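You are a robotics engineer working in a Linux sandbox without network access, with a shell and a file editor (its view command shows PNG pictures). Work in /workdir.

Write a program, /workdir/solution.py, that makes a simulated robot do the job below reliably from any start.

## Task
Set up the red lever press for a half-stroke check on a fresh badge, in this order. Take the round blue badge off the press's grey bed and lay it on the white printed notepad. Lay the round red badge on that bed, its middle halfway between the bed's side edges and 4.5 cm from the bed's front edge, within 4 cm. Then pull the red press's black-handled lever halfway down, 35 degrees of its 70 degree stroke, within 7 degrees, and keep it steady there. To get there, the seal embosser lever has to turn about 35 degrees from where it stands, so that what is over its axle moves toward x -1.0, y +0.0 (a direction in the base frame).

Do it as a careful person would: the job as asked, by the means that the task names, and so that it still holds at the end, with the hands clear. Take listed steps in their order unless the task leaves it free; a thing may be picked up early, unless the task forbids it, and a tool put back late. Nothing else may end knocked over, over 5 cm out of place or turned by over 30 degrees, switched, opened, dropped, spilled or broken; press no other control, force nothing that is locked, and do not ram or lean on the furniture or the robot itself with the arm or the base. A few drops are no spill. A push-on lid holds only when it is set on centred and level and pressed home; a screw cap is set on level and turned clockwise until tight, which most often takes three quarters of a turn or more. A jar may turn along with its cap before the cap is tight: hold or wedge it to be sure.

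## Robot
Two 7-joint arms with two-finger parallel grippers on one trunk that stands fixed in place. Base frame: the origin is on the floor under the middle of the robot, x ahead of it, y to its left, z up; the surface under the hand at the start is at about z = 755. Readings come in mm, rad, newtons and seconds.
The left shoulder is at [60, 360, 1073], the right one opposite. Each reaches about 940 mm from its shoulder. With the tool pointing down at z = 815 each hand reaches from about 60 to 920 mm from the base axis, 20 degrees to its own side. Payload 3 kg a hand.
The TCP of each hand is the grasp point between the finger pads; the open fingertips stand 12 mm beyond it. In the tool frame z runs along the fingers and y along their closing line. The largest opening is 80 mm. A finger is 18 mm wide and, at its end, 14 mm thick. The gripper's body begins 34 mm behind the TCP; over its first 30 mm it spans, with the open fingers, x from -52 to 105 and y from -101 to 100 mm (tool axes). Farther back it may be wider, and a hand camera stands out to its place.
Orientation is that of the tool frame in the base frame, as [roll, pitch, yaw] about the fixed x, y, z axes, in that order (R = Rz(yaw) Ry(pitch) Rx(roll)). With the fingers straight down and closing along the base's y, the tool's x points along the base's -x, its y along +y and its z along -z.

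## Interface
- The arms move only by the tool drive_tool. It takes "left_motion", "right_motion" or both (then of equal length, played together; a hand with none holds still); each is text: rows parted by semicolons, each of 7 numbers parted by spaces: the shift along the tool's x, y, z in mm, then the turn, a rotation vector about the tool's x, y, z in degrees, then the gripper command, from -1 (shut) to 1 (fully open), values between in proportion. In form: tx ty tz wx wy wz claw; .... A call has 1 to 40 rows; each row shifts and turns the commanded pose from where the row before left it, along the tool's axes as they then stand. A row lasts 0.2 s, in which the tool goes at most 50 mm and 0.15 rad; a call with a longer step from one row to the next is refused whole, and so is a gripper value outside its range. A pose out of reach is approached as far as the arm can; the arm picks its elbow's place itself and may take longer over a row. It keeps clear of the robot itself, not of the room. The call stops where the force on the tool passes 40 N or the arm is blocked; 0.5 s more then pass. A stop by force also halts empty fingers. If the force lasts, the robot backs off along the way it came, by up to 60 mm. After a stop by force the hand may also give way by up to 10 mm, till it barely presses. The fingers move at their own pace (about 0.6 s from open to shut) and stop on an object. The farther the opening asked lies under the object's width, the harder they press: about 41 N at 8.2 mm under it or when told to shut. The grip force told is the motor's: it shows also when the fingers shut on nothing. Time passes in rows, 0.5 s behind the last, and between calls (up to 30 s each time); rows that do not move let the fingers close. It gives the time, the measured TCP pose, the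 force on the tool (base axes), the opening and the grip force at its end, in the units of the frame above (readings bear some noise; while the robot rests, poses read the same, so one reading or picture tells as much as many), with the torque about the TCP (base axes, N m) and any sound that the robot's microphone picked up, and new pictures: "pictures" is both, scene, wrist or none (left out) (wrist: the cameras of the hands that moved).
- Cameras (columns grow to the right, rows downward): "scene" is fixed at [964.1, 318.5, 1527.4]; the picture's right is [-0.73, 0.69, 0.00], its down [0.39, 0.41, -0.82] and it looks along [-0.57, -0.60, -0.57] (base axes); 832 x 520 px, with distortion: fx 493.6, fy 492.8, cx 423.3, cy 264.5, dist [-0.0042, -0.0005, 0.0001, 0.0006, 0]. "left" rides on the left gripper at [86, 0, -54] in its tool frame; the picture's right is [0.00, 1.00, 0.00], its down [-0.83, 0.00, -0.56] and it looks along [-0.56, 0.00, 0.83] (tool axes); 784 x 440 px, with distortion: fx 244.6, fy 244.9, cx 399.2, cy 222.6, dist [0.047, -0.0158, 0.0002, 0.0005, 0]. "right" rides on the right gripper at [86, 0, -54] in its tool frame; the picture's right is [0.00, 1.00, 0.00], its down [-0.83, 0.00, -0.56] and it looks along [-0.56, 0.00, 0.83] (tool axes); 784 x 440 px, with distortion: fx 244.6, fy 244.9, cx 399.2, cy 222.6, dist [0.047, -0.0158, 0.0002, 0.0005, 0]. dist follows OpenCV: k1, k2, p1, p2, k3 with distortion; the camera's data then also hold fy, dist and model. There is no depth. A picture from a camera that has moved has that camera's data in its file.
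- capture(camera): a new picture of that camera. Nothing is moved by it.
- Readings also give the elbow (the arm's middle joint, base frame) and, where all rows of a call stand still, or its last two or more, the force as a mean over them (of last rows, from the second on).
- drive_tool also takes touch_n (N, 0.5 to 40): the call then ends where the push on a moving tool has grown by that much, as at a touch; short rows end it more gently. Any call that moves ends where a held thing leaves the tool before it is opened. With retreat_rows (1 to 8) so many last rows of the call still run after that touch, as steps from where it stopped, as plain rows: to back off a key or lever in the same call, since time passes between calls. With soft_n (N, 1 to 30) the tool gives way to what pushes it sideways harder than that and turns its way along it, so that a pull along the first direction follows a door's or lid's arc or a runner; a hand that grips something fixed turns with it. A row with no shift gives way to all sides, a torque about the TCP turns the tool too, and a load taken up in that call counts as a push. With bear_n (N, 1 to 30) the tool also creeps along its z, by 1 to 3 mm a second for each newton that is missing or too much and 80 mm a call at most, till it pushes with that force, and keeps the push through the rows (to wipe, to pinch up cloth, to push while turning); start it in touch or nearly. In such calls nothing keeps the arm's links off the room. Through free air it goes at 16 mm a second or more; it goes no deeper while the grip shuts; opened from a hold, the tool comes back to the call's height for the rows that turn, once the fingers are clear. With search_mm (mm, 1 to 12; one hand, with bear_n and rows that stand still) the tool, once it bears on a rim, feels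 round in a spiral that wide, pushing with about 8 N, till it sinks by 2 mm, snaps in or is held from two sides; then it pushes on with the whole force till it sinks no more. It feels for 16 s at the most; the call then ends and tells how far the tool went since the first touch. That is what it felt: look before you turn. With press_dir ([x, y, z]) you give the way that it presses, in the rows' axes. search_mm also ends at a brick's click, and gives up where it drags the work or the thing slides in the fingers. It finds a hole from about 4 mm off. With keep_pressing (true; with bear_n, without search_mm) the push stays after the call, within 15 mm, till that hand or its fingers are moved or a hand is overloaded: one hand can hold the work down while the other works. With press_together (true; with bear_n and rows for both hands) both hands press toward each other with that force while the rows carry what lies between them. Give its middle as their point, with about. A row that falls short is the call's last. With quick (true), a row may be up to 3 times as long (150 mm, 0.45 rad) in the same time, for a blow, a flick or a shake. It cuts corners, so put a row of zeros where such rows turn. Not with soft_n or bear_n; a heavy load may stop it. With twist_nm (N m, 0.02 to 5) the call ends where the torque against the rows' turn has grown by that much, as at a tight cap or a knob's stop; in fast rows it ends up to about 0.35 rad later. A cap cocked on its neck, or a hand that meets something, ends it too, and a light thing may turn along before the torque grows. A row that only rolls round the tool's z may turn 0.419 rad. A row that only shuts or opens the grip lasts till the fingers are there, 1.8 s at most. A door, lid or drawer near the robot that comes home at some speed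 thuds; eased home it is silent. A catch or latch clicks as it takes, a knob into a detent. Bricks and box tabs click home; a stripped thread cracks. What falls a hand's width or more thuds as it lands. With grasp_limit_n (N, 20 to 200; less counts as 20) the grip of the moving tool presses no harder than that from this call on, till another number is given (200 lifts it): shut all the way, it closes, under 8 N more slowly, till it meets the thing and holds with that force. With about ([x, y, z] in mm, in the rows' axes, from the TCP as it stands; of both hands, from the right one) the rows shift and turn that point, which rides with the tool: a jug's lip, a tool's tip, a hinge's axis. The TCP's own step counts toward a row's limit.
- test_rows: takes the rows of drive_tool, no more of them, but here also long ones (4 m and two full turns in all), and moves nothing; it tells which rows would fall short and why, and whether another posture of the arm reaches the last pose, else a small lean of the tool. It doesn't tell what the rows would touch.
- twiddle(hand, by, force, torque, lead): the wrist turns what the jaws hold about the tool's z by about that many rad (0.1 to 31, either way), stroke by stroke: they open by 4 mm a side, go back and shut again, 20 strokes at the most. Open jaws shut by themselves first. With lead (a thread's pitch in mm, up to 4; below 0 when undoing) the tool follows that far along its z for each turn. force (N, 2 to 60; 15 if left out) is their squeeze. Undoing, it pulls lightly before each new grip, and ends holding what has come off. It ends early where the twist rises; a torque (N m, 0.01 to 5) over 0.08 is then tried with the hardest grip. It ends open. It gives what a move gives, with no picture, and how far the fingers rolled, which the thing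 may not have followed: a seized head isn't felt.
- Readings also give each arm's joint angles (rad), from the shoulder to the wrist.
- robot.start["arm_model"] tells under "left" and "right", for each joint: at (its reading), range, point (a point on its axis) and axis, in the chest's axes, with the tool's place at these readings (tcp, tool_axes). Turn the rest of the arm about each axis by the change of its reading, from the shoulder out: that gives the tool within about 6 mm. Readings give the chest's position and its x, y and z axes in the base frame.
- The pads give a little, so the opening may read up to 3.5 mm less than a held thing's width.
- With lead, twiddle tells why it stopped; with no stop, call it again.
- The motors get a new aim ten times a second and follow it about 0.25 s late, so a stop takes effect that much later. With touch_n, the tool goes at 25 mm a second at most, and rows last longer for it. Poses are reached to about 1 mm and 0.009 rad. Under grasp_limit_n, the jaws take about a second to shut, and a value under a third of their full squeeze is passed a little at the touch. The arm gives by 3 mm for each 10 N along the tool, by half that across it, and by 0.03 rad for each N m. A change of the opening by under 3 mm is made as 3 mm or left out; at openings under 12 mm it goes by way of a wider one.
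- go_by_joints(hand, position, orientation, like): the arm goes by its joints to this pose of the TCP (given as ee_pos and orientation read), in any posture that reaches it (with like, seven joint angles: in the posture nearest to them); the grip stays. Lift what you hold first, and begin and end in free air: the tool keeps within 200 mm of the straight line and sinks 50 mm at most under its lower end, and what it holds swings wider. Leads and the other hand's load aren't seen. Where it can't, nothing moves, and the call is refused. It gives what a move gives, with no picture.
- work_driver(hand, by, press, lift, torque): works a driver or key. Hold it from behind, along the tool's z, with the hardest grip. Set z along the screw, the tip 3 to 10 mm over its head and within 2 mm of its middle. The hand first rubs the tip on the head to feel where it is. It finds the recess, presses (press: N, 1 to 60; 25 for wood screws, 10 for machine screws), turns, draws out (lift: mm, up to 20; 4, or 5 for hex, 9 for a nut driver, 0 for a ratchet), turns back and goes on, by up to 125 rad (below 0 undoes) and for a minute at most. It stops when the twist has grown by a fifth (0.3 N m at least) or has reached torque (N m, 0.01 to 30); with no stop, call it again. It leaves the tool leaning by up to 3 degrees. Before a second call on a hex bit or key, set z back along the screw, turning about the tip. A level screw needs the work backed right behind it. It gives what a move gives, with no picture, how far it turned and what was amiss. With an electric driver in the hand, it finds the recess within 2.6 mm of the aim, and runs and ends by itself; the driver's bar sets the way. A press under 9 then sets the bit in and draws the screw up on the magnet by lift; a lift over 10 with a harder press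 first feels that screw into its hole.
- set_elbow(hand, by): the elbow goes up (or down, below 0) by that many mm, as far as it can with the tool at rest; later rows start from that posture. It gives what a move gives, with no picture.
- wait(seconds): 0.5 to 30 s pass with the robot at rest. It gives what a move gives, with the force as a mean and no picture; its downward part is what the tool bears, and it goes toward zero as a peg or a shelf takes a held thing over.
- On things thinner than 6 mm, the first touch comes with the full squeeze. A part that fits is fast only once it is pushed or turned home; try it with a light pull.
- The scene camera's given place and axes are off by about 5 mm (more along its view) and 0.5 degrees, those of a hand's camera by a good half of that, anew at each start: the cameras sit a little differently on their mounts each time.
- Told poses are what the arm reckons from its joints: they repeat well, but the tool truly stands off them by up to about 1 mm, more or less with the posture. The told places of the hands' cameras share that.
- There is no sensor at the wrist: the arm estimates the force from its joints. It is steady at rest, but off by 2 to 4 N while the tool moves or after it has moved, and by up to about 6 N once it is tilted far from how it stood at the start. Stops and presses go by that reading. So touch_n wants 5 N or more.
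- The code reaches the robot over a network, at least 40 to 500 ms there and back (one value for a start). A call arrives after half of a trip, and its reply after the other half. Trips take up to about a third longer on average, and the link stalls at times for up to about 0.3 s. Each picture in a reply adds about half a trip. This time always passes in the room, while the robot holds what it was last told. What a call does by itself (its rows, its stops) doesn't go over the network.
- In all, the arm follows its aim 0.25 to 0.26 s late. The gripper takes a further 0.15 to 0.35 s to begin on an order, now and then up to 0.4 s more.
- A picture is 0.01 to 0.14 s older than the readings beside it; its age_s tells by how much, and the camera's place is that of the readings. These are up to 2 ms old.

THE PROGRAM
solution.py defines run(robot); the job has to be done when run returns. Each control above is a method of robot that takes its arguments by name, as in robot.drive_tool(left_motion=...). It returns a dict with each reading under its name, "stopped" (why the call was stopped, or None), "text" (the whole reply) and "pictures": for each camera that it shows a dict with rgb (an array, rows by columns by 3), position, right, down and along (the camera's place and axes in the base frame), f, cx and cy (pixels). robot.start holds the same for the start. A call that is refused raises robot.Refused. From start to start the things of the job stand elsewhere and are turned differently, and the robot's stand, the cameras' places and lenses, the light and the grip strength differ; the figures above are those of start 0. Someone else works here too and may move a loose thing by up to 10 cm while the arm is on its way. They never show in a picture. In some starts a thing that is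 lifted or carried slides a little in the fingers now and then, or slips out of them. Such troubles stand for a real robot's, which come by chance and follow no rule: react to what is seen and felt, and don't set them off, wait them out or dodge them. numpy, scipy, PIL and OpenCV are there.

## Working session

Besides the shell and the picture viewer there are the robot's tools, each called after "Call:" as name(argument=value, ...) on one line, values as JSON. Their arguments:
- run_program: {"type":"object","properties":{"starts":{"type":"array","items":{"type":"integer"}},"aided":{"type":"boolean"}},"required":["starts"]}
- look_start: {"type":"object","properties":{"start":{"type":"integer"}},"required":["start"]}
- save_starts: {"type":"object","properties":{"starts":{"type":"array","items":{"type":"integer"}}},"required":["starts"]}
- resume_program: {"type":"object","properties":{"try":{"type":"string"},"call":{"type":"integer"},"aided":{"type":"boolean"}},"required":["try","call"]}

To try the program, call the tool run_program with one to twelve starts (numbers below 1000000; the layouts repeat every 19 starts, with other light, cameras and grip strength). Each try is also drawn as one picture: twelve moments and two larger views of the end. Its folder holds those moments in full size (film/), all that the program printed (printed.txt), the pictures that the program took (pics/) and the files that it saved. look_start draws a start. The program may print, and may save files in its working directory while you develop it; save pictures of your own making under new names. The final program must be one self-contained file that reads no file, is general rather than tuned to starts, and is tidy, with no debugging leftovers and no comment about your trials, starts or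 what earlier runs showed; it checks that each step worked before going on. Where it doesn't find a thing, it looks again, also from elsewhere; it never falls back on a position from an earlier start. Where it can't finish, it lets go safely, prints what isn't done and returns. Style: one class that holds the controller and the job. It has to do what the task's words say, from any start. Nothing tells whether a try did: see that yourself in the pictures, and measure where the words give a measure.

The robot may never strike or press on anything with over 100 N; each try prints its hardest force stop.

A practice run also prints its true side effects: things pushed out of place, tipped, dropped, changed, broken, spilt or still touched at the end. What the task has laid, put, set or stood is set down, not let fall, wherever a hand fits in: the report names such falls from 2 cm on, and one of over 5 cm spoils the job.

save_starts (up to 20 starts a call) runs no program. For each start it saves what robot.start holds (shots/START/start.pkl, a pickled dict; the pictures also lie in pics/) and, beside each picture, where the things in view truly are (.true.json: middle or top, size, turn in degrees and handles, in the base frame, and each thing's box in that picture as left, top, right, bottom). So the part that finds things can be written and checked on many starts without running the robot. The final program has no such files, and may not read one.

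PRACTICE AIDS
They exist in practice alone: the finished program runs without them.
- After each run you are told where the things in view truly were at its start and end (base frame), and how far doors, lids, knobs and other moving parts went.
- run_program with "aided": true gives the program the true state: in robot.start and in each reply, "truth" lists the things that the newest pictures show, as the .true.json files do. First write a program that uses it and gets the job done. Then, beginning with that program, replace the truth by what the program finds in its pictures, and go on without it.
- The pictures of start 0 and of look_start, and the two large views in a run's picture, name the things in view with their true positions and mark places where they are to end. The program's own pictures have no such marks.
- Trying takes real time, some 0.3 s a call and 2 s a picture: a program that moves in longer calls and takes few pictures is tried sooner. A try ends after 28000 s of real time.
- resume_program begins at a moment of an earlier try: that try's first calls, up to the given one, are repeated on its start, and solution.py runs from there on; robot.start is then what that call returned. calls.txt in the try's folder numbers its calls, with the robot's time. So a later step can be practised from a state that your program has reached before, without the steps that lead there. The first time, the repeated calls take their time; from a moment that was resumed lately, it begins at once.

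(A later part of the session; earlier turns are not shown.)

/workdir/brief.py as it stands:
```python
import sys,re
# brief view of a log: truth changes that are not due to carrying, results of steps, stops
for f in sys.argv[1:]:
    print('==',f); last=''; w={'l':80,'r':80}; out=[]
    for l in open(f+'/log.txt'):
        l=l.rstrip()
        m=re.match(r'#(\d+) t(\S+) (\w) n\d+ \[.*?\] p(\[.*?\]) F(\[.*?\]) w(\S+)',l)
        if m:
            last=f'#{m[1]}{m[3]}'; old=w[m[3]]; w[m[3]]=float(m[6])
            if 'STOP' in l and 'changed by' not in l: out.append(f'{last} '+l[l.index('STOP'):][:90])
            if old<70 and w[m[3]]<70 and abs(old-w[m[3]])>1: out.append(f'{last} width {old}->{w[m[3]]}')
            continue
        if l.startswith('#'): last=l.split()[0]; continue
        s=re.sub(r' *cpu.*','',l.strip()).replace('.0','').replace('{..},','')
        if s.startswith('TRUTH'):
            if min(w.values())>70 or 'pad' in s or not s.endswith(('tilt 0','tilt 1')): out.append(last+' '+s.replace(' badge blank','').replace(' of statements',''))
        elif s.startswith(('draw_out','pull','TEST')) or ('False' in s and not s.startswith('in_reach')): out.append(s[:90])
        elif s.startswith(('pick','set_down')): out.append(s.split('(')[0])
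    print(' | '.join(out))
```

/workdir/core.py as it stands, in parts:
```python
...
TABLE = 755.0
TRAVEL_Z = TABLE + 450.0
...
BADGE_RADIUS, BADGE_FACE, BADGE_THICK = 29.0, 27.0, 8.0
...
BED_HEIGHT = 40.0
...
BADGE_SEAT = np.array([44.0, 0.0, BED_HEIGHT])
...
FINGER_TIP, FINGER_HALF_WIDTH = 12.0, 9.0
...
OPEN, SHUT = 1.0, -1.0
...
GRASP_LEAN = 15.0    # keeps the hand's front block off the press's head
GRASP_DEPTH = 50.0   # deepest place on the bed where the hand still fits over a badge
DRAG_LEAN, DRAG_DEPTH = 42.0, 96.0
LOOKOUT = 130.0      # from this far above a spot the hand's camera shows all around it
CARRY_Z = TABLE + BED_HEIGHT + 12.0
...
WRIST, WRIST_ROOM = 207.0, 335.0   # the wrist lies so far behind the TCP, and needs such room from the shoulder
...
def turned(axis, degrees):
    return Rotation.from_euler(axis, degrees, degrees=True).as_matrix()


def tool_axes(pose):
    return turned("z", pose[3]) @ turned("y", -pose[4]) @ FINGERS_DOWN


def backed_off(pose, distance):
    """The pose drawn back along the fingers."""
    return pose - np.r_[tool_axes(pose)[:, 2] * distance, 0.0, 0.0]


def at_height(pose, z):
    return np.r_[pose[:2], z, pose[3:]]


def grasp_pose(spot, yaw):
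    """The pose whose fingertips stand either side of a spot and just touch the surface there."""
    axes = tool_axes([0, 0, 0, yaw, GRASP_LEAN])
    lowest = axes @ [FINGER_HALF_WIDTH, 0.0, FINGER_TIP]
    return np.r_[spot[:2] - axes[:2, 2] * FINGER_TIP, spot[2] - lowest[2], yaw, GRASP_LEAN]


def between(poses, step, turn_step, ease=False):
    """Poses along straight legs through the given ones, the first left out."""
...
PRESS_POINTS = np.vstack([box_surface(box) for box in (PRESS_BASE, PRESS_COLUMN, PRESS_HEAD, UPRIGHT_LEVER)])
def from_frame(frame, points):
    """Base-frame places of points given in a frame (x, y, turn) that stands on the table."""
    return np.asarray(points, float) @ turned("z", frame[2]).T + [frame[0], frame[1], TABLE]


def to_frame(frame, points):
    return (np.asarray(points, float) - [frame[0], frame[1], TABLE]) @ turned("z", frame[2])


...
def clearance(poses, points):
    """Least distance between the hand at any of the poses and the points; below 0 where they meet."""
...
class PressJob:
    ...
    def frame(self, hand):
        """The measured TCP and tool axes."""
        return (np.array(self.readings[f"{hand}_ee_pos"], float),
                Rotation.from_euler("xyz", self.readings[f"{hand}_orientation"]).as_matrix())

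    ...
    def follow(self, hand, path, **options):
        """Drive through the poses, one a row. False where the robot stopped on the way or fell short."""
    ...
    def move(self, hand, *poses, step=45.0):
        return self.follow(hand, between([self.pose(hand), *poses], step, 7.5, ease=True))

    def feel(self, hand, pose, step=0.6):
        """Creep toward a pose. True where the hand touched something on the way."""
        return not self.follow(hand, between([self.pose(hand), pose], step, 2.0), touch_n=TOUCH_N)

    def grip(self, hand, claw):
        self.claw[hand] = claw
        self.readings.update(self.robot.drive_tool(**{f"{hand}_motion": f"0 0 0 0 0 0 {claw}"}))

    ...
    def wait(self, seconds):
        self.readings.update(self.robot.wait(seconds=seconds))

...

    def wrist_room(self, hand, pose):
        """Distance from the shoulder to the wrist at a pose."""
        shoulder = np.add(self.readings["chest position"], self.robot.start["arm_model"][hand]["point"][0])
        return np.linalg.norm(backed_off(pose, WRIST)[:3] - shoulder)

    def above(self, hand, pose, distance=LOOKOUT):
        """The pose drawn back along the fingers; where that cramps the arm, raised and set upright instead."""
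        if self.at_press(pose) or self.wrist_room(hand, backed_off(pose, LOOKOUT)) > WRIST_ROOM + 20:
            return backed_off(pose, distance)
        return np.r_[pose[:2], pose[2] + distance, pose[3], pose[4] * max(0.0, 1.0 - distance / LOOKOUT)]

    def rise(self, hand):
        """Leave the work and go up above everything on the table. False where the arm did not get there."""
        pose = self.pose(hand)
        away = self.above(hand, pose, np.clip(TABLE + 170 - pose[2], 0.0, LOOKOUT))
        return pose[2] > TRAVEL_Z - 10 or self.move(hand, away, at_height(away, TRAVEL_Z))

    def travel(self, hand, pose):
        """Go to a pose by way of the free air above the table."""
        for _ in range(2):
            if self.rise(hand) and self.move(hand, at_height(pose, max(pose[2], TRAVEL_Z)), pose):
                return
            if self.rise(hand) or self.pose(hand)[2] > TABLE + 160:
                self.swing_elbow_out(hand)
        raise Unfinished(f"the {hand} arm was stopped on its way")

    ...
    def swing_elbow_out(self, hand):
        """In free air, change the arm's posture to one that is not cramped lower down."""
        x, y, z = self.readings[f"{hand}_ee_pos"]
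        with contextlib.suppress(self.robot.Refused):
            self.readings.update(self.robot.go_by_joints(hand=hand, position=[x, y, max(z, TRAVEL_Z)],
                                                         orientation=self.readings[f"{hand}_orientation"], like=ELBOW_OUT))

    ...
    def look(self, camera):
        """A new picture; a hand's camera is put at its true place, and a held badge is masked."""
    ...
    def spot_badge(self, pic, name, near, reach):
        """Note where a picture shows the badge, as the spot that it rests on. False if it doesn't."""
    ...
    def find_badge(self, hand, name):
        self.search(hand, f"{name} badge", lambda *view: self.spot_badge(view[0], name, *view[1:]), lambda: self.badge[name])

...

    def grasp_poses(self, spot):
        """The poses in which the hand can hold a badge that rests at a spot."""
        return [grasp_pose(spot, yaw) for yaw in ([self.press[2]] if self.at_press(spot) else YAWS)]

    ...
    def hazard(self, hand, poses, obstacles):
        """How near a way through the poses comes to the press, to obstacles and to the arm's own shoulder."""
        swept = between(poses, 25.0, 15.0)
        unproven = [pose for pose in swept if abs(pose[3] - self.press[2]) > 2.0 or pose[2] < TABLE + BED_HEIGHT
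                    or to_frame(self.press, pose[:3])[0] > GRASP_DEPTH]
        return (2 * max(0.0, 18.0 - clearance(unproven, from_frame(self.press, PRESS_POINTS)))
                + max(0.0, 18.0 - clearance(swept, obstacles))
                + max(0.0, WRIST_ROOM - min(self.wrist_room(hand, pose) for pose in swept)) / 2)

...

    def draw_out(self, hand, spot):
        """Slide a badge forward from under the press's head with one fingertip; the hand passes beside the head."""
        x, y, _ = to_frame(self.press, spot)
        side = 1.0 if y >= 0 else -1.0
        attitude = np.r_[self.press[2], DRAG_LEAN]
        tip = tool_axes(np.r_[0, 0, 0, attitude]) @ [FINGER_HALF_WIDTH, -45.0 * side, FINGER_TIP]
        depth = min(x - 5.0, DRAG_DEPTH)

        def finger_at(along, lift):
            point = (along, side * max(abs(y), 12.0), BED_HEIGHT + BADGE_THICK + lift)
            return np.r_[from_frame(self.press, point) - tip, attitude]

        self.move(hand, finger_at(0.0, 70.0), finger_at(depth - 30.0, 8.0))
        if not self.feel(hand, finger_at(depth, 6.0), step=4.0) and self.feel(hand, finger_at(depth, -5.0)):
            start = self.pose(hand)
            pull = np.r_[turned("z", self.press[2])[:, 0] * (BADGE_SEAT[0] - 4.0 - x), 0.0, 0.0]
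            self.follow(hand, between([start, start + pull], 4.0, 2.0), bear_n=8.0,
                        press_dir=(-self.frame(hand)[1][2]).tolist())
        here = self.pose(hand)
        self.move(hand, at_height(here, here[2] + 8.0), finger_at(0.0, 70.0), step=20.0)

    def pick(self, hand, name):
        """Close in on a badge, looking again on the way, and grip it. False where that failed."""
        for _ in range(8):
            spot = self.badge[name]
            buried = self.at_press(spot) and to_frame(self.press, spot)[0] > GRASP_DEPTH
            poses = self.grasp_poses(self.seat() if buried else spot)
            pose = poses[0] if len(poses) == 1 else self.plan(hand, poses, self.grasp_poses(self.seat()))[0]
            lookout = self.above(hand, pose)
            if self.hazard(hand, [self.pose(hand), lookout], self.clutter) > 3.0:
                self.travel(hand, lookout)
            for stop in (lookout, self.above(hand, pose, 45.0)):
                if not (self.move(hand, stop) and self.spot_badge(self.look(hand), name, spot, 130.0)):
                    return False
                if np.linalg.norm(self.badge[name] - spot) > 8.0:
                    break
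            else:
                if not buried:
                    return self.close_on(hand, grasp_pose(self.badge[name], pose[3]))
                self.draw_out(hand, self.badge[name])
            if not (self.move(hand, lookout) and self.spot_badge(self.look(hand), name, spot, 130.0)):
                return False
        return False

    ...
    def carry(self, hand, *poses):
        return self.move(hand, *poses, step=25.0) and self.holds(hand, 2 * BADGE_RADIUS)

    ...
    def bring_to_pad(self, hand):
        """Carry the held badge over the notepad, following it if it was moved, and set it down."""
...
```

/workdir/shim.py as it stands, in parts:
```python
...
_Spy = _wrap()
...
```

Call:
resume_program(try="010_start49", call=37, aided=false)

```text
start 49: the program ran to its end; ended at 66 s after 4 calls; force stops 0; side effects: none; picture: runs/013_start49/film.png
truly, at the start (base frame, mm): blue badge blank middle [446.0, -150.0, 799.0], turned -90.0 degrees; pad of statements middle [392.0, -444.0, 758.0], turned -40.0 degrees; red badge blank middle [328.0, -95.0, 759.0], turned 29.0 degrees; seal embosser bed top [491.0, -150.0, 795.0], turned -90.0 degrees; seal embosser lever middle [550.0, -204.0, 1010.0], turned to 0.0 degrees (shut 0.0, open 70.0); badge press lever middle [670.0, -354.0, 1013.0], turned to 0.0 degrees (shut 0.0, open 70.0)
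truly, at the end (base frame, mm): blue badge blank middle [524.0, -156.0, 799.0], turned -92.0 degrees; pad of statements middle [392.0, -444.0, 758.0], turned -40.0 degrees; red badge blank middle [328.0, -95.0, 759.0], turned 29.0 degrees; seal embosser bed top [491.0, -150.0, 795.0], turned -90.0 degrees; seal embosser lever middle [550.0, -204.0, 1010.0], turned to 0.0 degrees (shut 0.0, open 70.0); badge press lever middle [670.0, -354.0, 1013.0], turned to 0.0 degrees (shut 0.0, open 70.0); seal embosser ram middle [530.0, -150.0, 837.0], slid to -1.0 (shut -1.0, open 31.0); seal embosser middle [520.0, -150.0, 838.0], turned -90.0 degrees; badge press ram middle [650.0, -290.0, 840.0], slid to -1.0 (shut -1.0, open 31.0)
truly, parts that move: seal embosser lever turns from 0 (shut) to 70 (open) degrees: 0 at the start, 0 to 0 on the way, 0 at the end; badge press lever turns from 0 (shut) to 70 (open) degrees: 0 at the start, 0 to 0 on the way, 0 at the end; seal embosser ram slides from -1 (shut) to 31 (open) mm: -1 at the start, -1 to -1 on the way, -1 at the end; badge press ram slides from -1 (shut) to 31 (open) mm: -1 at the start, -1 to -1 on the way, -1 at the end; cream cabinet top drawer key turns from 0 (shut) to 90 (open) degrees: -0 at the start, -0 to -0 on the way, -0 at the end; cream cabinet top drawer slides from 0 (shut) to 285 (open) mm: 0 at the start, 0 to 0 on the way, 0 at the end
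start None [ 402.2 -205.7  881.8    0.1   41.7] [-1.52  1.57  1.39  3.02 -2.48  1.52  1.53] [159.0, -671.1, 1058.0] 259 
right hand would fall short: row 1, 2, 3, 4, 5, 6 (row 1: the arm would meet the robot's body; short by 0.0 mm and 0.122 rad; another posture of the arm reaches the last pose)
fwd True [ 442.4 -205.4  881.4    0.1   41.9] [-1.44  1.46  1.44  2.9  -2.41  1.4   1.58] [183.0, -662.2, 1095.9] 291 
upright True [ 441.7 -205.   882.5    0.1    9.7] [-1.33  1.42  1.59  2.66 -1.64  1.4   1.35] [216.0, -642.8, 1123.0] 380 
rise True [ 434.1 -204.4 1204.6    0.2    9.6] [-1.22  1.24  2.33  2.23 -0.97  1.84  1.23] [213.0, -601.9, 1230.0] 502
```

```bash
cd /workdir && cp core.py core_v2.py && python3 - <<'EOF'
s = open('core.py').read()

s = s.replace('''DRAG_LEAN, DRAG_DEPTH = 42.0, 96.0
''', '''DRAG_LEAN, DRAG_DEPTH = 40.5, 104.0   # the lean at which a fingertip gets farthest under the head, and how far at most
DRAG_STROKE = 45.0
''')

old = s[s.index('    def draw_out(self'):s.index('    def pick(self')]
new = '''    def draw_out(self, hand, spot):
        """Slide a badge forward from under the press's head with one fingertip; the hand passes beside the head."""
        x, y, _ = to_frame(self.press, spot)
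        side = 1.0 if y >= 0 else -1.0
        forward = np.r_[turned("z", self.press[2])[:, 0], 0.0, 0.0]

        def finger_at(depth, lift):
            attitude = np.r_[self.press[2], np.interp(depth, (55.0, 88.0), (GRASP_LEAN, DRAG_LEAN))]
            tip = tool_axes(np.r_[0, 0, 0, attitude]) @ [FINGER_HALF_WIDTH, -45.0 * side, FINGER_TIP]
            point = (depth, side * max(abs(y), 12.0), BED_HEIGHT + BADGE_THICK + lift)
            return np.r_[from_frame(self.press, point) - tip, attitude]

        aim = min(x - 15.0, DRAG_DEPTH)
        if self.move(hand, finger_at(aim - 50.0, 15.0), finger_at(aim - 15.0, 5.0), step=15.0):
            touched = self.feel(hand, finger_at(aim, 4.0))
            over_badge = self.pose(hand) - forward * 1.2 * touched
            if self.move(hand, over_badge) and self.feel(hand, at_height(over_badge, over_badge[2] - 9.0)):
                start, stroke = self.pose(hand), min(DRAG_STROKE, x - BADGE_SEAT[0] + 4.0)
                self.follow(hand, between([start, start - forward * stroke], 3.0, 2.0), bear_n=8.0,
                            press_dir=(-self.frame(hand)[1][2]).tolist())
        here = self.pose(hand)
        self.move(hand, at_height(here, here[2] + 8.0) - forward * 3.0, finger_at(45.0, 20.0), step=10.0)

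'''
s = s.replace(old, new)

old = s[s.index('    def wrist_room(self'):s.index('    def above(self')]
new = '''    def shoulder(self, hand):
        return np.add(self.readings["chest position"], self.robot.start["arm_model"][hand]["point"][0])

    def wrist_room(self, hand, pose):
        """Distance from the shoulder to the wrist at a pose."""
        return np.linalg.norm(backed_off(pose, WRIST)[:3] - self.shoulder(hand))

'''
s = s.replace(old, new)

old = s[s.index('    def rise(self'):s.index('    def travel(self')]
new = '''    def unfold(self, hand):
        """Give a cramped arm room: lead the hand away from the shoulder and take its lean out, if the way is free."""
        pose = self.pose(hand)
        outward = pose[:2] - self.shoulder(hand)[:2]
        roomy = pose + np.r_[outward * 45.0 / np.linalg.norm(outward), 5.0, 0.0, 0.0]
        way = [roomy, np.r_[roomy[:4], 0.0]]
        if clearance(between([pose, *way], 15.0, 10.0), self.press_points()) > 5.0:
            self.move(hand, *way, step=20.0)

    def rise(self, hand):
        """Leave the work and go up above everything on the table. False where the arm did not get there."""
        for _ in range(2):
            pose = self.pose(hand)
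            away = self.above(hand, pose, np.clip(TABLE + 170 - pose[2], 0.0, LOOKOUT))
            if pose[2] > TRAVEL_Z - 10 or self.move(hand, away, at_height(away, TRAVEL_Z)):
                return True
            if self.wrist_room(hand, self.pose(hand)) < WRIST_ROOM:
                self.unfold(hand)
        return False

'''
s = s.replace(old, new)

s = s.replace('''    def grasp_poses(self, spot):''', '''    def press_points(self):
        return np.zeros((0, 3)) if self.press is None else from_frame(self.press, PRESS_POINTS)

    def grasp_poses(self, spot):''')
s = s.replace("clearance(unproven, from_frame(self.press, PRESS_POINTS))", "clearance(unproven, self.press_points())")
open('core.py', 'w').write(s)
EOF
cat core.py shim.py > solution.py && cat >> solution.py <<'EOF'

def run(robot):
    j = PressJob(_Spy(robot))
    j.press = np.array([403.7, -148.9, -0.3]); j.pad = np.array([389.1, -443.8, 51.0]); j.shift['right'] = np.array([-3.0, 1.8, 0.3])
    j.badge['blue'] = np.array([525.2, -155.8, 795.0])
    try:
        print(j.pick('right', 'blue') and j.bring_to_pad('right'))
    finally:
        open('log.txt', 'w').write('\n'.join(_LOG) + '\n')
EOF
```

```text
(no output)
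```

Call:
resume_program(try="010_start49", call=31, aided=true)

```text
start 49: the program ran to its end; ended at 117 s after 41 calls; force stops 0; side effects: none; picture: runs/014_start49/film.png
truly, at the start (base frame, mm): blue badge blank middle [446.0, -150.0, 799.0], turned -90.0 degrees; pad of statements middle [392.0, -444.0, 758.0], turned -40.0 degrees; red badge blank middle [328.0, -95.0, 759.0], turned 29.0 degrees; seal embosser bed top [491.0, -150.0, 795.0], turned -90.0 degrees; seal embosser lever middle [550.0, -204.0, 1010.0], turned to 0.0 degrees (shut 0.0, open 70.0); badge press lever middle [670.0, -354.0, 1013.0], turned to 0.0 degrees (shut 0.0, open 70.0)
truly, at the end (base frame, mm): blue badge blank middle [389.0, -444.0, 765.0], turned 149.0 degrees; pad of statements middle [392.0, -444.0, 758.0], turned -40.0 degrees; red badge blank middle [328.0, -95.0, 759.0], turned 29.0 degrees; seal embosser bed top [491.0, -150.0, 795.0], turned -90.0 degrees; seal embosser lever middle [550.0, -204.0, 1010.0], turned to 0.0 degrees (shut 0.0, open 70.0); black binder clip middle [450.0, -615.0, 820.0], turned -30.0 degrees; black fuser gear middle [350.0, -615.0, 817.0], turned -90.0 degrees; old mains adapter middle [450.0, -615.0, 784.0], turned -90.0 degrees; old mains adapter middle [350.0, -615.0, 784.0], turned -90.0 degrees; black binder clip middle [550.0, -615.0, 820.0], turned 30.0 degrees; old mains adapter middle [550.0, -615.0, 784.0], turned -90.0 degrees; red flowered tin middle [450.0, -655.0, 797.0], turned -90.0 degrees; badge press ram middle [650.0, -290.0, 840.0], slid to -1.0 (shut -1.0, open 31.0); badge press lever middle [670.0, -354.0, 1013.0], turned to 0.0 degrees (shut 0.0, open 70.0);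 pickup roller middle [350.0, -690.0, 827.0], turned -60.0 degrees; seal embosser ram middle [530.0, -150.0, 837.0], slid to -1.0 (shut -1.0, open 31.0)
truly, parts that move: seal embosser lever turns from 0 (shut) to 70 (open) degrees: 0 at the start, 0 to 0 on the way, 0 at the end; badge press lever turns from 0 (shut) to 70 (open) degrees: 0 at the start, 0 to 0 on the way, 0 at the end; seal embosser ram slides from -1 (shut) to 31 (open) mm: -1 at the start, -1 to -1 on the way, -1 at the end; badge press ram slides from -1 (shut) to 31 (open) mm: -1 at the start, -1 to -1 on the way, -1 at the end; cream cabinet top drawer key turns from 0 (shut) to 90 (open) degrees: -0 at the start, -0 to -0 on the way, -0 at the end; cream cabinet top drawer slides from 0 (shut) to 285 (open) mm: 0 at the start, 0 to 0 on the way, 0 at the end
True
```

```bash
cd /workdir && grep -v "look(\|capture" runs/014_start49/log.txt | cut -c1-190
```

```text
#1 t41.5 r n3 [] p[410.6, -148.6, 934.5] F[1.0, 0.5, -0.5] w80.0 q[-1.45, 0.58, 1.92, 2.72, -1.14, 0.74, 1.4] 
  TRUTH blue badge blank [528.0, -156.0, 799.0] tilt 0
  TRUTH pad of statements [392.0, -444.0, 758.0] tilt 0
  TRUTH red badge blank [328.0, -95.0, 759.0] tilt 0
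  spot_badge({..},blue,[525.2, -155.8, 795.0],130.00) -> True [525.4, -155.1, 795.0] cpu 0.0
#3 t43.2 r n3 [] p[432.8, -147.9, 853.2] F[-0.1, -0.5, 1.5] w80.0 q[-0.84, 0.33, 1.21, 2.64, -1.31, 0.4, 1.56] 
  spot_badge({..},blue,[525.2, -155.8, 795.0],130.00) -> True [525.6, -154.7, 795.0] cpu 0.1
#5 t46.8 r n13 [] p[492.5, -207.4, 822.3] F[0.2, 0.6, 1.3] w80.0 q[-1.05, 0.78, 1.23, 2.62, -2.35, 0.85, 2.07] 
#6 t52.5 r n24 ['touch_n'] p[504.5, -207.6, 820.7] F[-0.7, -2.3, -0.2] w80.0 q[-1.15, 1.05, 1.27, 2.62, -2.39, 1.02, 1.86] STOP stopped in row 24 (right hand): the force on the tool changed 
#7 t53.3 r n1 [] p[503.3, -207.2, 820.8] F[0.7, -2.2, 0.2] w80.0 q[-1.15, 1.05, 1.27, 2.62, -2.39, 1.02, 1.87] 
#8 t56.1 r n16 ['touch_n'] p[503.4, -207.2, 817.9] F[1.1, -0.1, 2.2] w80.0 q[-1.15, 1.06, 1.26, 2.62, -2.4, 1.02, 1.87] STOP stopped in row 11 (right hand): the force on the tool changed by 
  TRUTH blue badge blank [527.0, -156.0, 799.0] tilt 0
#9 t60.0 r n16 ['bear_n', 'press_dir'] p[459.3, -206.8, 817.5] F[-0.3, -1.5, 10.6] w80.0 q[-1.2, 1.03, 1.28, 2.74, -2.44, 1.06, 1.94] 
  TRUTH blue badge blank [486.0, -155.0, 799.0] tilt 0
#10 t62.2 r n8 [] p[453.3, -206.1, 834.8] F[-0.3, -0.3, 0.6] w80.0 q[-1.24, 1.1, 1.41, 2.64, -1.76, 1.05, 1.48] 
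  draw_out(right,[525.6, -154.7, 795.0]) -> None  cpu 0.0
#11 t63.9 r n5 [] p[410.8, -149.2, 934.4] F[-0.4, -1.5, 0.7] w80.0 q[-1.25, 1.09, 1.77, 2.69, -1.46, 1.2, 1.52] 
  spot_badge({..},blue,[525.2, -155.8, 795.0],130.00) -> True [484.4, -154.4, 795.0] cpu 0.0
#13 t65.1 r n1 [] p[410.8, -149.5, 934.4] F[-0.8, -0.3, 1.4] w80.0 q[-1.25, 1.09, 1.77, 2.69, -1.45, 1.2, 1.52] 
  spot_badge({..},blue,[484.4, -154.4, 795.0],130.00) -> True [484.2, -153.9, 795.0] cpu 0.0
#15 t66.7 r n3 [] p[433.8, -148.5, 852.3] F[-0.4, -0.8, 2.2] w80.0 q[-1.1, 1.08, 1.47, 2.62, -1.7, 1.09, 1.61] 
  spot_badge({..},blue,[484.4, -154.4, 795.0],130.00) -> True [484.6, -154.0, 795.0] cpu 0.1
#17 t69.9 r n11 [] p[459.6, -206.7, 821.7] F[-0.6, -0.6, 1.5] w80.0 q[-1.21, 1.09, 1.36, 2.61, -1.78, 1.01, 1.48] 
#18 t75.2 r n23 ['touch_n'] p[473.2, -206.4, 821.6] F[0.0, -0.3, 1.2] w80.0 q[-1.2, 1.08, 1.34, 2.62, -1.99, 1.0, 1.6] 
#19 t76.1 r n1 [] p[473.2, -206.3, 821.7] F[-0.1, -0.4, 1.2] w80.0 q[-1.2, 1.08, 1.34, 2.62, -1.99, 1.0, 1.6] 
#20 t78.9 r n16 ['touch_n'] p[473.0, -206.0, 817.5] F[-0.7, -0.3, 2.3] w80.0 q[-1.2, 1.09, 1.32, 2.62, -2.0, 0.99, 1.61] STOP stopped in row 11 (right hand): the force on the tool changed by
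#21 t82.3 r n14 ['bear_n', 'press_dir'] p[431.7, -205.4, 817.3] F[1.9, -1.9, 7.8] w80.0 q[-1.25, 1.06, 1.34, 2.73, -2.04, 1.0, 1.69] 
  TRUTH blue badge blank [448.0, -153.0, 799.0] tilt 0
#22 t84.4 r n7 [] p[454.0, -206.6, 834.3] F[-1.3, -0.4, 0.7] w80.0 q[-1.23, 1.06, 1.4, 2.63, -1.74, 1.02, 1.49] 
  TRUTH blue badge blank [447.0, -153.0, 799.0] tilt 0
  draw_out(right,[484.6, -154.0, 795.0]) -> None  cpu 0.0
#23 t86.1 r n5 [] p[410.6, -149.3, 935.3] F[0.1, -0.4, -0.7] w80.0 q[-1.26, 1.05, 1.78, 2.7, -1.44, 1.16, 1.52] 
  spot_badge({..},blue,[484.4, -154.4, 795.0],130.00) -> True [446.1, -152.3, 795.0] cpu 0.0
#25 t87.3 r n1 [] p[410.0, -152.3, 934.1] F[0.2, 0.2, 0.9] w80.0 q[-1.28, 1.05, 1.78, 2.7, -1.44, 1.16, 1.52] 
  spot_badge({..},blue,[446.1, -152.3, 795.0],130.00) -> True [446.5, -152.4, 795.0] cpu 0.0
#27 t88.8 r n3 [] p[430.1, -151.6, 852.5] F[-0.3, -0.8, 1.2] w80.0 q[-1.1, 1.03, 1.47, 2.63, -1.67, 1.05, 1.6] 
  spot_badge({..},blue,[446.1, -152.3, 795.0],130.00) -> True [447.0, -152.5, 795.0] cpu 0.0
#29 t90.7 r n4 [] p[444.4, -153.2, 825.1] F[0.2, 0.5, 2.0] w80.0 q[-1.04, 1.05, 1.36, 2.58, -1.74, 1.02, 1.62] 
#30 t93.2 r n9 ['touch_n'] p[444.2, -152.1, 812.5] F[-0.9, 0.2, 1.5] w80.0 q[-1.01, 1.06, 1.32, 2.57, -1.78, 1.01, 1.64] 
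#31 t95.8 r n20 ['touch_n'] p[443.9, -151.8, 808.9] F[-0.8, -0.1, 2.0] w80.0 q[-1.0, 1.06, 1.31, 2.57, -1.79, 1.0, 1.64] STOP stopped in row 10 (right hand): the force on the tool changed by
#32 t96.7 r n1 [] p[443.8, -153.0, 810.1] F[-0.6, -0.6, 1.1] w80.0 q[-1.01, 1.06, 1.31, 2.57, -1.79, 1.0, 1.63] 
#33 t98.5 r n1 [] p[443.7, -152.9, 810.0] F[-0.5, -0.6, 1.2] w56.4 q[-1.01, 1.06, 1.31, 2.57, -1.79, 1.0, 1.63] 
  close_on(right,[443.9, -152.5, 808.9, -0.3, 15.0]) -> True  cpu 0.0
  pick(right,blue) -> True  cpu 0.7
  in_reach[407.5, -412.0, 1205.0, -120.0, 15.0] -> True  cpu 0.0
  plan(right) -> [444, -153, 0] [444, -153, 0] [443, -274, 0] [391, -441, -120] [391, -441, -120]  cpu 0.2
#35 t108.3 r n34 [] p[390.3, -440.5, 821.6] F[-0.4, -0.1, 0.7] w56.4 q[1.29, 0.26, -1.34, 2.84, 0.04, 0.36, 2.0] 
  TRUTH blue badge blank [388.0, -444.0, 811.0] tilt 1
    fit_pad -> ([391.9, -443.5, 51.0],0.59) cpu 0.2
#37 t110.0 r n3 [] p[390.7, -441.3, 787.3] F[-1.4, -0.3, 1.5] w56.4 q[0.96, 0.37, -0.94, 2.81, 0.3, 0.26, 1.83] 
  TRUTH blue badge blank [389.0, -444.0, 776.0] tilt 0
#38 t111.7 r n5 ['touch_n'] p[391.3, -440.9, 779.6] F[-1.2, -0.5, 1.1] w56.4 q[0.96, 0.42, -0.9, 2.8, 0.47, 0.25, 1.7] 
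  TRUTH blue badge blank [390.0, -444.0, 769.0] tilt 0
#39 t113.9 r n22 ['touch_n'] p[390.9, -441.3, 776.1] F[-0.4, -2.0, 1.7] w56.4 q[0.93, 0.43, -0.86, 2.79, 0.48, 0.24, 1.69] STOP stopped in row 8 (right hand): the force on the tool changed b
  TRUTH blue badge blank [389.0, -444.0, 765.0] tilt 0
#40 t115.2 r n1 [] p[391.0, -441.3, 776.1] F[-0.5, -1.9, 1.1] w80.0 q[0.93, 0.43, -0.86, 2.79, 0.48, 0.24, 1.69] 
#41 t117.2 r n7 [] p[407.4, -412.5, 901.8] F[0.1, -1.2, -0.2] w80.0 q[1.92, 0.57, -1.84, 2.78, 0.49, 0.74, 1.68] 
  set_down(right,[390.7, -441.1, 774.9, -120.0, 15.0]) -> True  cpu 0.0
```

```bash
cd /workdir && cat core.py shim.py > solution.py && cat >> solution.py <<'EOF'

def run(robot):
    j = PressJob(_Spy(robot))
    j.press = np.array([403.7, -148.9, -0.3]); j.pad = np.array([389.1, -443.8, 51.0]); j.shift['right'] = np.array([-3.0, 1.8, 0.3])
    j.badge['blue'] = np.array([525.2, -155.8, 795.0])
    try:
        print(j.rise('right'))
    finally:
        print('\n'.join(l[:170] for l in _LOG if 'TRUTH' not in l))
EOF
```

```text
(no output)
```

Call:
resume_program(try="010_start49", call=37, aided=false)

```text
start 49: the program ran to its end; ended at 62 s after 2 calls; force stops 0; side effects: none; picture: runs/015_start49/film.png
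truly, at the start (base frame, mm): blue badge blank middle [446.0, -150.0, 799.0], turned -90.0 degrees; pad of statements middle [392.0, -444.0, 758.0], turned -40.0 degrees; red badge blank middle [328.0, -95.0, 759.0], turned 29.0 degrees; seal embosser bed top [491.0, -150.0, 795.0], turned -90.0 degrees; seal embosser lever middle [550.0, -204.0, 1010.0], turned to 0.0 degrees (shut 0.0, open 70.0); badge press lever middle [670.0, -354.0, 1013.0], turned to 0.0 degrees (shut 0.0, open 70.0)
truly, at the end (base frame, mm): blue badge blank middle [524.0, -156.0, 799.0], turned -92.0 degrees; pad of statements middle [392.0, -444.0, 758.0], turned -40.0 degrees; red badge blank middle [328.0, -95.0, 759.0], turned 29.0 degrees; seal embosser bed top [491.0, -150.0, 795.0], turned -90.0 degrees; seal embosser lever middle [550.0, -204.0, 1010.0], turned to 0.0 degrees (shut 0.0, open 70.0); seal embosser ram middle [530.0, -150.0, 837.0], slid to -1.0 (shut -1.0, open 31.0); seal embosser middle [520.0, -150.0, 838.0], turned -90.0 degrees; badge press ram middle [650.0, -290.0, 840.0], slid to -1.0 (shut -1.0, open 31.0); badge press middle [670.0, -290.0, 839.0], turned -90.0 degrees; cream cabinet top drawer key middle [271.0, 2.0, 684.0], turned to -0.0 degrees (shut 0.0, open 90.0); badge press lever middle [670.0, -354.0, 1013.0], turned to 0.0 degrees (shut 0.0, open 70.0); cream cabinet top drawer middle [415.0, -7.0, 590.0], slid to 0.0 (shut 0.0, open 285.0); red membership book middle [585.0, 115.0, 757.0], turned -90.0 degrees; black glue gun middle [680.0, -500.0, 788.0], turned -82.0 degrees; black binder clip middle [450.0, -615.0, 820.0], turned -30.0 degrees; old mains adapter middle [450.0, -615.0, 784.0], turned -90.0 degrees
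truly, parts that move: seal embosser lever turns from 0 (shut) to 70 (open) degrees: 0 at the start, 0 to 0 on the way, 0 at the end; badge press lever turns from 0 (shut) to 70 (open) degrees: 0 at the start, 0 to 0 on the way, 0 at the end; seal embosser ram slides from -1 (shut) to 31 (open) mm: -1 at the start, -1 to -1 on the way, -1 at the end; badge press ram slides from -1 (shut) to 31 (open) mm: -1 at the start, -1 to -1 on the way, -1 at the end; cream cabinet top drawer key turns from 0 (shut) to 90 (open) degrees: -0 at the start, -0 to -0 on the way, -0 at the end; cream cabinet top drawer slides from 0 (shut) to 285 (open) mm: 0 at the start, 0 to 0 on the way, 0 at the end
False
#1 t60.6 r n12 [] p[402.2, -205.6, 881.7] F[-1.4, -0.6, 1.1] w80.0 q[-1.52, 1.57, 1.39, 3.02, -2.48, 1.52, 1.53] 
#2 t61.5 r n12 [] p[402.2, -205.6, 881.7] F[-1.2, -0.6, 1.0] w80.0 q[-1.52, 1.57, 1.39, 3.02, -2.48, 1.52, 1.53]
```

```bash
cd /workdir && python3 - <<'EOF'
s = open('core.py').read()
s = s.replace('''        roomy = pose + np.r_[outward * 45.0 / np.linalg.norm(outward), 5.0, 0.0, 0.0]
        way = [roomy, np.r_[roomy[:4], 0.0]]
''', '''        roomy = pose + np.r_[outward * 45.0 / np.linalg.norm(outward), 5.0, 0.0, 0.0]
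        way = [roomy, np.r_[roomy[:4], min(roomy[4], GRASP_LEAN)]]
''').replace("lead the hand away from the shoulder and take its lean out, if the way is free.", "lead the hand away from the shoulder and lessen its lean, if the way is free.")
open('core.py', 'w').write(s)
t = open('solution.py').read()
tail = t[t.rindex('def run(robot):'):]
open('solution.py', 'w').write(s + open('shim.py').read() + '\n' + tail)
EOF
```

```text
(no output)
```

Call:
resume_program(try="010_start49", call=37, aided=false)

```text
start 49: the program ran to its end; ended at 66 s after 3 calls; force stops 0; side effects: none; picture: runs/016_start49/film.png
truly, at the start (base frame, mm): blue badge blank middle [446.0, -150.0, 799.0], turned -90.0 degrees; pad of statements middle [392.0, -444.0, 758.0], turned -40.0 degrees; red badge blank middle [328.0, -95.0, 759.0], turned 29.0 degrees; seal embosser bed top [491.0, -150.0, 795.0], turned -90.0 degrees; seal embosser lever middle [550.0, -204.0, 1010.0], turned to 0.0 degrees (shut 0.0, open 70.0); badge press lever middle [670.0, -354.0, 1013.0], turned to 0.0 degrees (shut 0.0, open 70.0)
truly, at the end (base frame, mm): blue badge blank middle [524.0, -156.0, 799.0], turned -92.0 degrees; pad of statements middle [392.0, -444.0, 758.0], turned -40.0 degrees; red badge blank middle [328.0, -95.0, 759.0], turned 29.0 degrees; seal embosser bed top [491.0, -150.0, 795.0], turned -90.0 degrees; seal embosser lever middle [550.0, -204.0, 1010.0], turned to 0.0 degrees (shut 0.0, open 70.0); badge press lever middle [670.0, -354.0, 1013.0], turned to 0.0 degrees (shut 0.0, open 70.0); seal embosser ram middle [530.0, -150.0, 837.0], slid to -1.0 (shut -1.0, open 31.0); seal embosser middle [520.0, -150.0, 838.0], turned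 -90.0 degrees; badge press ram middle [650.0, -290.0, 840.0], slid to -1.0 (shut -1.0, open 31.0)
truly, parts that move: seal embosser lever turns from 0 (shut) to 70 (open) degrees: 0 at the start, 0 to 0 on the way, 0 at the end; badge press lever turns from 0 (shut) to 70 (open) degrees: 0 at the start, 0 to 0 on the way, 0 at the end; seal embosser ram slides from -1 (shut) to 31 (open) mm: -1 at the start, -1 to -1 on the way, -1 at the end; badge press ram slides from -1 (shut) to 31 (open) mm: -1 at the start, -1 to -1 on the way, -1 at the end; cream cabinet top drawer key turns from 0 (shut) to 90 (open) degrees: -0 at the start, -0 to -0 on the way, -0 at the end; cream cabinet top drawer slides from 0 (shut) to 285 (open) mm: 0 at the start, 0 to 0 on the way, 0 at the end
True
#1 t60.6 r n12 [] p[402.2, -205.6, 881.7] F[-1.4, -0.6, 1.1] w80.0 q[-1.52, 1.57, 1.39, 3.02, -2.48, 1.52, 1.53] 
#2 t63.3 r n10 [] p[442.8, -186.7, 887.3] F[-1.3, -1.1, 0.4] w80.0 q[-1.28, 1.43, 1.6, 2.68, -1.74, 1.42, 1.43] 
#3 t66.3 r n12 [] p[433.3, -187.0, 1204.3] F[0.2, 0.0, -0.5] w80.0 q[-1.17, 1.26, 2.35, 2.28, -1.07, 1.82, 1.28]
```

```bash
cd /workdir && grep -n "camera_shift\|fit_press\|close_on\|plan(\|set_down" runs/010_start39/log.txt | cut -c1-170; grep -B3 "close_on" runs/010_start39/log.txt | cut -c1-150; grep "fit_pad" runs/010_start39/log.txt | tail -1; python3 brief.py runs/00[5-9]* runs/010* | grep -B1 width | sed 's/#1l TRUTH[^|]*| //g' | cut -c1-700
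```

```text
7:    camera_shift -> [0.3, -0.3, -0.6] cpu 0.1
11:    camera_shift -> [1.8, 0.3, -4.2] cpu 0.1
23:    fit_press -> ([504.2, -199.4, 0.1],0.32) cpu 0.2
63:  close_on(right,[544.6, -199.7, 808.9, 0.1, 15.0]) -> True  cpu 0.0
66:  plan(right) -> [545, -199, 0] [545, -199, 0] [545, -324, 0] [448, -426, -120] [448, -426, -120]  cpu 0.3
80:  set_down(right,[447.9, -426.5, 774.9, -120.0, 15.0]) -> True  cpu 0.0
114:  plan(left) -> [391, 49, -75] [391, 49, -75] [545, -74, 0] [545, -199, 0] [545, -199, 0]  cpu 0.2
128:  close_on(left,[392.5, 46.7, 768.9, -75.0, 15.0]) -> True  cpu 0.0
131:  plan(left) -> [392, 47, -75] [392, 47, -75] [545, -74, 0] [545, -199, 0] [545, -199, 0]  cpu 0.0
143:  set_down(left,[545.1, -199.4, 808.9, 0.1, 15.0]) -> True  cpu 0.0
#29 t40.3 r n21 ['touch_n'] p[544.5, -200.3, 809.7] F[-0.2, -0.9, 2.2] w80.0 q[-0.9, 0.84, 1.11, 2.35, -1.59, 0.71, 1.4] STOP stopped in row 10 (right
#30 t41.1 r n1 [] p[545.0, -199.4, 810.6] F[0.2, -0.5, 1.3] w80.0 q[-0.89, 0.84, 1.11, 2.35, -1.59, 0.71, 1.4] 
#31 t42.8 r n1 [] p[545.0, -199.4, 810.6] F[0.2, -0.4, 1.3] w56.4 q[-0.89, 0.84, 1.11, 2.35, -1.59, 0.71, 1.4] 
  close_on(right,[544.6, -199.7, 808.9, 0.1, 15.0]) -> True  cpu 0.0
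--
#62 t91.7 l n21 ['touch_n'] p[392.3, 46.2, 769.6] F[-1.3, 1.3, 1.2] w80.0 q[-0.64, 1.02, 1.06, 2.44, -1.68, 0.6, 0.44] STOP stopped in row 9 (left han
#63 t92.4 l n1 [] p[392.0, 46.3, 770.4] F[-1.4, 1.3, 0.8] w80.0 q[-0.64, 1.02, 1.06, 2.44, -1.7, 0.6, 0.45] 
#64 t94.1 l n1 [] p[392.5, 46.8, 770.4] F[-1.3, 0.8, -0.8] w56.4 q[-0.64, 1.02, 1.06, 2.44, -1.7, 0.59, 0.45] 
  close_on(left,[392.5, 46.7, 768.9, -75.0, 15.0]) -> True  cpu 0.0
    fit_pad -> ([449.3, -425.6, 27.0],0.92) cpu 0.1
== runs/005_start12
pick | set_down | pick | #58l STOP stopped in row 9 (left hand): the held thing left the tool; the commanded pose is now | #58l width 56.4->21.1 | pick | #74l STOP stopped in row 36 (left hand): the held thing left the tool; the commanded pose is no | #74l width 56.2->2.2 | pick | #93l TRUTH red [500, -151, 799] tilt 0 | set_down | pull(right,-1.50) -> True
--
== runs/005_start3
pick | set_down | pick | #58l STOP stopped in row 16 (left hand): the held thing left the tool; the commanded pose is no | #58l width 56.2->32.4 | pick | #74l STOP stopped in row 5 (left hand): the held thing left the tool; the commanded pose is now | #74l width 56.5->22.0 | pick | set_down | pull(right,-0.25) -> True
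--
== runs/005_start9
#22r TRUTH blue [552, -181, 799] tilt 0 | #23 TRUTH blue [553, -181, 799] tilt 0 | #24r TRUTH blue [578, -172, 799] tilt 0 | #34r TRUTH blue [577, -172, 799] tilt 0 | #35r TRUTH blue [495, -171, 799] tilt 0 | draw_out(right,[581.4, -169.9, 795]) -> None | pick | set_down | pick | #77l STOP stopped in row 6 (left hand): the held thing left the tool; the commanded pose is now | #77l width 56.1->2.2 | pick | set_down | pull(right,0.75) -> True
--
== runs/007_start30
pick | TEST right hand would fall short: row 9, 10 (row 9: the arm would meet the robot's body; s | TEST right hand would fall short: row 8 (row 8: joint 7 at its end (1 is at the shoulder); | TEST right hand would fall short: row 4, 5, 6, 7, 8, 9, 10 (row 4: joint 7 at its end (1 i | TEST right hand would fall short: row 5, 6, 7, 8, 9, 10 (row 5: joint 7 at its end (1 is a | TEST right hand would fall short: row 8, 9 (row 8: joint 4 at its end (1 is at the shoulde | TEST right hand would fall short: row 4, 5, 6, 7, 8, 9, 10 (row 4: the arm would meet the  | TEST right hand would fall short: row 4, 5, 6, 7, 8, 9, 10 (row 4: the arm would meet the  | TEST right hand would fall short: row 8, 9Traceback (most recent call last):
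  File "/workdir/brief.py", line 5, in <module>
    for l in open(f+'/log.txt'):
             ~~~~^^^^^^^^^^^^^^
FileNotFoundError: [Errno 2] No such file or directory: 'runs/008_start20/log.txt'
```

```bash
cd /workdir && cat core.py shim.py > solution.py && cat >> solution.py <<'EOF'

def run(robot):
    j = PressJob(_Spy(robot))
    j.press = np.array([504.2, -199.4, 0.1]); j.pad = np.array([449.3, -425.6, 27.0]); j.shift['left'] = np.array([0.3, -0.3, -0.6])
    j.claw['left'] = SHUT
    hand = 'left'
    try:
        for (x, y) in ((-12, 0), (45, 66), (-22, 0), (-5, 10), (45, 75), (45, 82), (-17, 0)):
            g = grasp_pose(from_frame(j.press, (x, y, 52.0)), 0.1)
            j.carry(hand, at_height(j.pose(hand), g[2]), g)
            j.grip(hand, OPEN)
            j.move(hand, backed_off(g, 130.0))
            j.wait(1.0)
            pic = j.look(hand)
            r = j.readings['truth']
            print((x, y), [(to_frame(j.press, t['centre']).round().tolist(), t['tilt']) for t in r if t['name'] == 'red badge blank'], j.spot_badge(pic, 'red', g, 130.0), j.badge['red'] is not None and to_frame(j.press, j.badge['red']).round())
            j.find_badge(hand, 'red')
            j.swing_elbow_out(hand)
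            if not j.pick(hand, 'red'):
                print('pick failed'); break
    finally:
        open('log.txt', 'w').write('\n'.join(_LOG) + '\n')
EOF
```

```text
(no output)
```

Call:
resume_program(try="010_start39", call=64, aided=true)

```text
start 39: the program crashed; ended at 130 s after 23 calls; force stops 0; side effects: none; picture: runs/017_start39/film.png
truly, at the start (base frame, mm): blue badge blank middle [546.0, -200.0, 799.0], turned -90.0 degrees; pad of statements middle [449.0, -428.0, 758.0], turned 117.0 degrees; red badge blank middle [393.0, 44.0, 759.0], turned -126.0 degrees; seal embosser bed top [591.0, -200.0, 795.0], turned -90.0 degrees; seal embosser lever middle [650.0, -254.0, 1010.0], turned to 0.0 degrees (shut 0.0, open 70.0)
truly, at the end (base frame, mm): blue badge blank middle [447.0, -429.0, 765.0], turned 155.0 degrees; pad of statements middle [449.0, -428.0, 758.0], turned 117.0 degrees; red badge blank middle [491.0, -199.0, 783.0], turned -71.0 degrees; seal embosser bed top [591.0, -200.0, 795.0], turned -90.0 degrees; seal embosser lever middle [650.0, -254.0, 1010.0], turned to 0.0 degrees (shut 0.0, open 70.0); seal embosser ram middle [630.0, -200.0, 837.0], slid to -1.0 (shut -1.0, open 31.0); seal embosser middle [620.0, -200.0, 838.0], turned -90.0 degrees; badge press lever middle [770.0, -404.0, 1013.0], turned to 0.0 degrees (shut 0.0, open 70.0); bronze tea tin lid middle [915.0, 38.0, 899.0], turned -100.0 degrees
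truly, parts that move: seal embosser lever turns from 0 (shut) to 70 (open) degrees: 0 at the start, 0 to 0 on the way, 0 at the end; badge press lever turns from 0 (shut) to 70 (open) degrees: 0 at the start, 0 to 0 on the way, 0 at the end; badge press ram slides from -1 (shut) to 31 (open) mm: -1 at the start, -1 to -1 on the way, -1 at the end; cream cabinet top drawer key turns from 0 (shut) to 90 (open) degrees: -0 at the start, -0 to -0 on the way, -0 at the end; cream cabinet top drawer slides from 0 (shut) to 285 (open) mm: 0 at the start, 0 to 0 on the way, 0 at the end; cream cabinet middle drawer slides from 0 (shut) to 285 (open) mm: 0 at the start, 0 to 0 on the way, 0 at the end; seal embosser ram slides from -1 (shut) to 31 (open) mm: -1 at the start, -1 to -1 on the way, -1 at the end
(-12, 0) [([-13.0, 0.0, 28.0], 65)] False False
Traceback (most recent call last):
  File "solution.py", line 921, in run
    j.find_badge(hand, 'red')
    ~~~~~~~~~~~~^^^^^^^^^^^^^
  File "solution.py", line 543, in find_badge
    self.search(hand, f"{name} badge", lambda *view: self.spot_badge(view[0], name, *view[1:]), lambda: self.badge[name])
    ~~~~~~~~~~~^^^^^^^^^^^^^^^^^^^^^^^^^^^^^^^^^^^^^^^^^^^^^^^^^^^^^^^^^^^^^^^^^^^^^^^^^^^^^^^^^^^^^^^^^^^^^^^^^^^^^^^^^^
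  File "solution.py", line 873, in w
    t = time.process_time(); r = f(self, *a, **k)
                                 ~^^^^^^^^^^^^^^^
  File "solution.py", line 534, in search
    self.travel(hand, self.overhead(lookout))
    ~~~~~~~~~~~^^^^^^^^^^^^^^^^^^^^^^^^^^^^^^
  File "solution.py", line 462, in travel
    raise Unfinished(f"the {hand} arm was stopped on its way")
<run_path>.Unfinished: the left arm was stopped on its way
```

```bash
cd /workdir && grep -v "look(" runs/017_start39/log.txt | cut -c1-170; ls runs/017_start39/pics | head -30
```

```text
#1 t98.7 l n20 [] p[489.3, -199.4, 820.1] F[0.2, 1.0, -1.5] w56.4 q[0.16, 1.14, 1.05, 1.59, -1.4, 1.09, 1.66] 
  TRUTH blue badge blank [447.0, -429.0, 765.0] tilt 0
  TRUTH pad of statements [449.0, -428.0, 758.0] tilt 0
  TRUTH red badge blank [492.0, -199.0, 809.0] tilt 0
#2 t99.9 l n1 [] p[489.4, -199.3, 820.2] F[0.1, 0.8, -1.5] w80.0 q[0.16, 1.14, 1.05, 1.59, -1.4, 1.09, 1.66] 
  TRUTH red badge blank [491.0, -199.0, 783.0] tilt 65
#3 t101.5 l n5 [] p[455.3, -199.7, 946.0] F[1.1, 0.9, -1.1] w80.0 q[0.07, 0.95, 1.23, 1.69, -1.24, 1.23, 1.64] 
#5 capture left
  spot_badge({..},red,[489.1, -199.4, 820.9, 0.1, 15.0],130.00) -> False None cpu 0.1
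#6 capture left
  spot_badge({..},red,[520.0, -120.0, 755.0],480.00) -> False None cpu 0.2
#7 capture right
  spot_badge({..},red,[520.0, -120.0, 755.0],480.00) -> False None cpu 0.3
#8 capture scene
  spot_badge({..},red,[520.0, -120.0, 755.0],480.00) -> False None cpu 0.3
#9 t107.3 l n10 [] p[456.6, -199.6, 1205.0] F[-0.4, 1.0, 0.1] w80.0 q[0.14, 0.74, 1.41, 1.28, -0.99, 1.63, 1.38] 
#10 t109.5 l n8 [] p[414.1, 0.3, 1205.8] F[-1.2, 1.1, 0.0] w80.0 q[-0.63, 0.88, 1.93, 1.75, -0.61, 1.77, 1.36] 
#11 capture left
  spot_badge({..},red,[520.0, -120.0, 755.0],480.00) -> False None cpu 0.3
#12 t112.5 l n10 [] p[415.4, 250.3, 1205.4] F[-2.0, 1.7, -0.8] w80.0 q[-1.24, 1.22, 2.26, 2.07, -0.69, 2.03, 1.17] 
#13 capture left
  spot_badge({..},red,[520.0, -120.0, 755.0],480.00) -> False None cpu 0.2
#14 t116.8 l n17 [] p[416.3, -201.0, 1204.5] F[-1.0, 1.2, -0.4] w80.0 q[0.28, 0.87, 1.4, 0.98, -0.69, 1.88, 1.35] 
#15 capture left
  spot_badge({..},red,[520.0, -120.0, 755.0],480.00) -> False None cpu 0.2
#16 t119.9 l n11 [] p[605.9, -0.2, 1204.2] F[-1.3, 0.6, 0.4] w80.0 q[-0.09, 0.89, 1.41, 0.92, -0.74, 1.98, 0.93] 
#17 capture left
  spot_badge({..},red,[520.0, -120.0, 755.0],480.00) -> False None cpu 0.3
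#18 t123.0 l n10 [] p[604.2, 249.6, 1205.5] F[-0.9, 0.7, -0.6] w80.0 q[-0.92, 0.85, 1.75, 1.47, -0.71, 1.93, 0.73] 
#19 capture left
  spot_badge({..},red,[520.0, -120.0, 755.0],480.00) -> False None cpu 0.3
#20 t126.3 l n16 [] p[604.5, -46.2, 1205.4] F[-1.9, 1.0, -0.4] w80.0 q[0.3, 0.96, 1.22, 0.45, -0.82, 2.11, 0.85] 
#21 t127.7 l n0 ['joints'] p[604.4, -46.1, 1205.6] F[-1.7, 0.3, 0.8] w80.0 q[0.3, 0.87, 0.94, 0.54, -0.56, 2.05, 0.82] 
#22 t128.5 l n7 [] p[603.7, -48.1, 1204.7] F[-1.3, 2.0, 0.7] w80.0 q[0.33, 0.89, 0.93, 0.5, -0.56, 2.06, 0.81] 
#23 t129.6 l n0 ['joints'] p[603.3, -48.3, 1205.1] F[-2.2, 0.8, 0.3] w80.0 q[0.34, 0.89, 0.92, 0.49, -0.56, 2.06, 0.81] 
086_left.json
086_left.png
087_left.json
087_left.png
088_right.json
088_right.png
089_scene.json
089_scene.png
092_left.json
092_left.png
095_left.json
095_left.png
097_left.json
097_left.png
100_left.json
100_left.png
102_left.json
102_left.png
```

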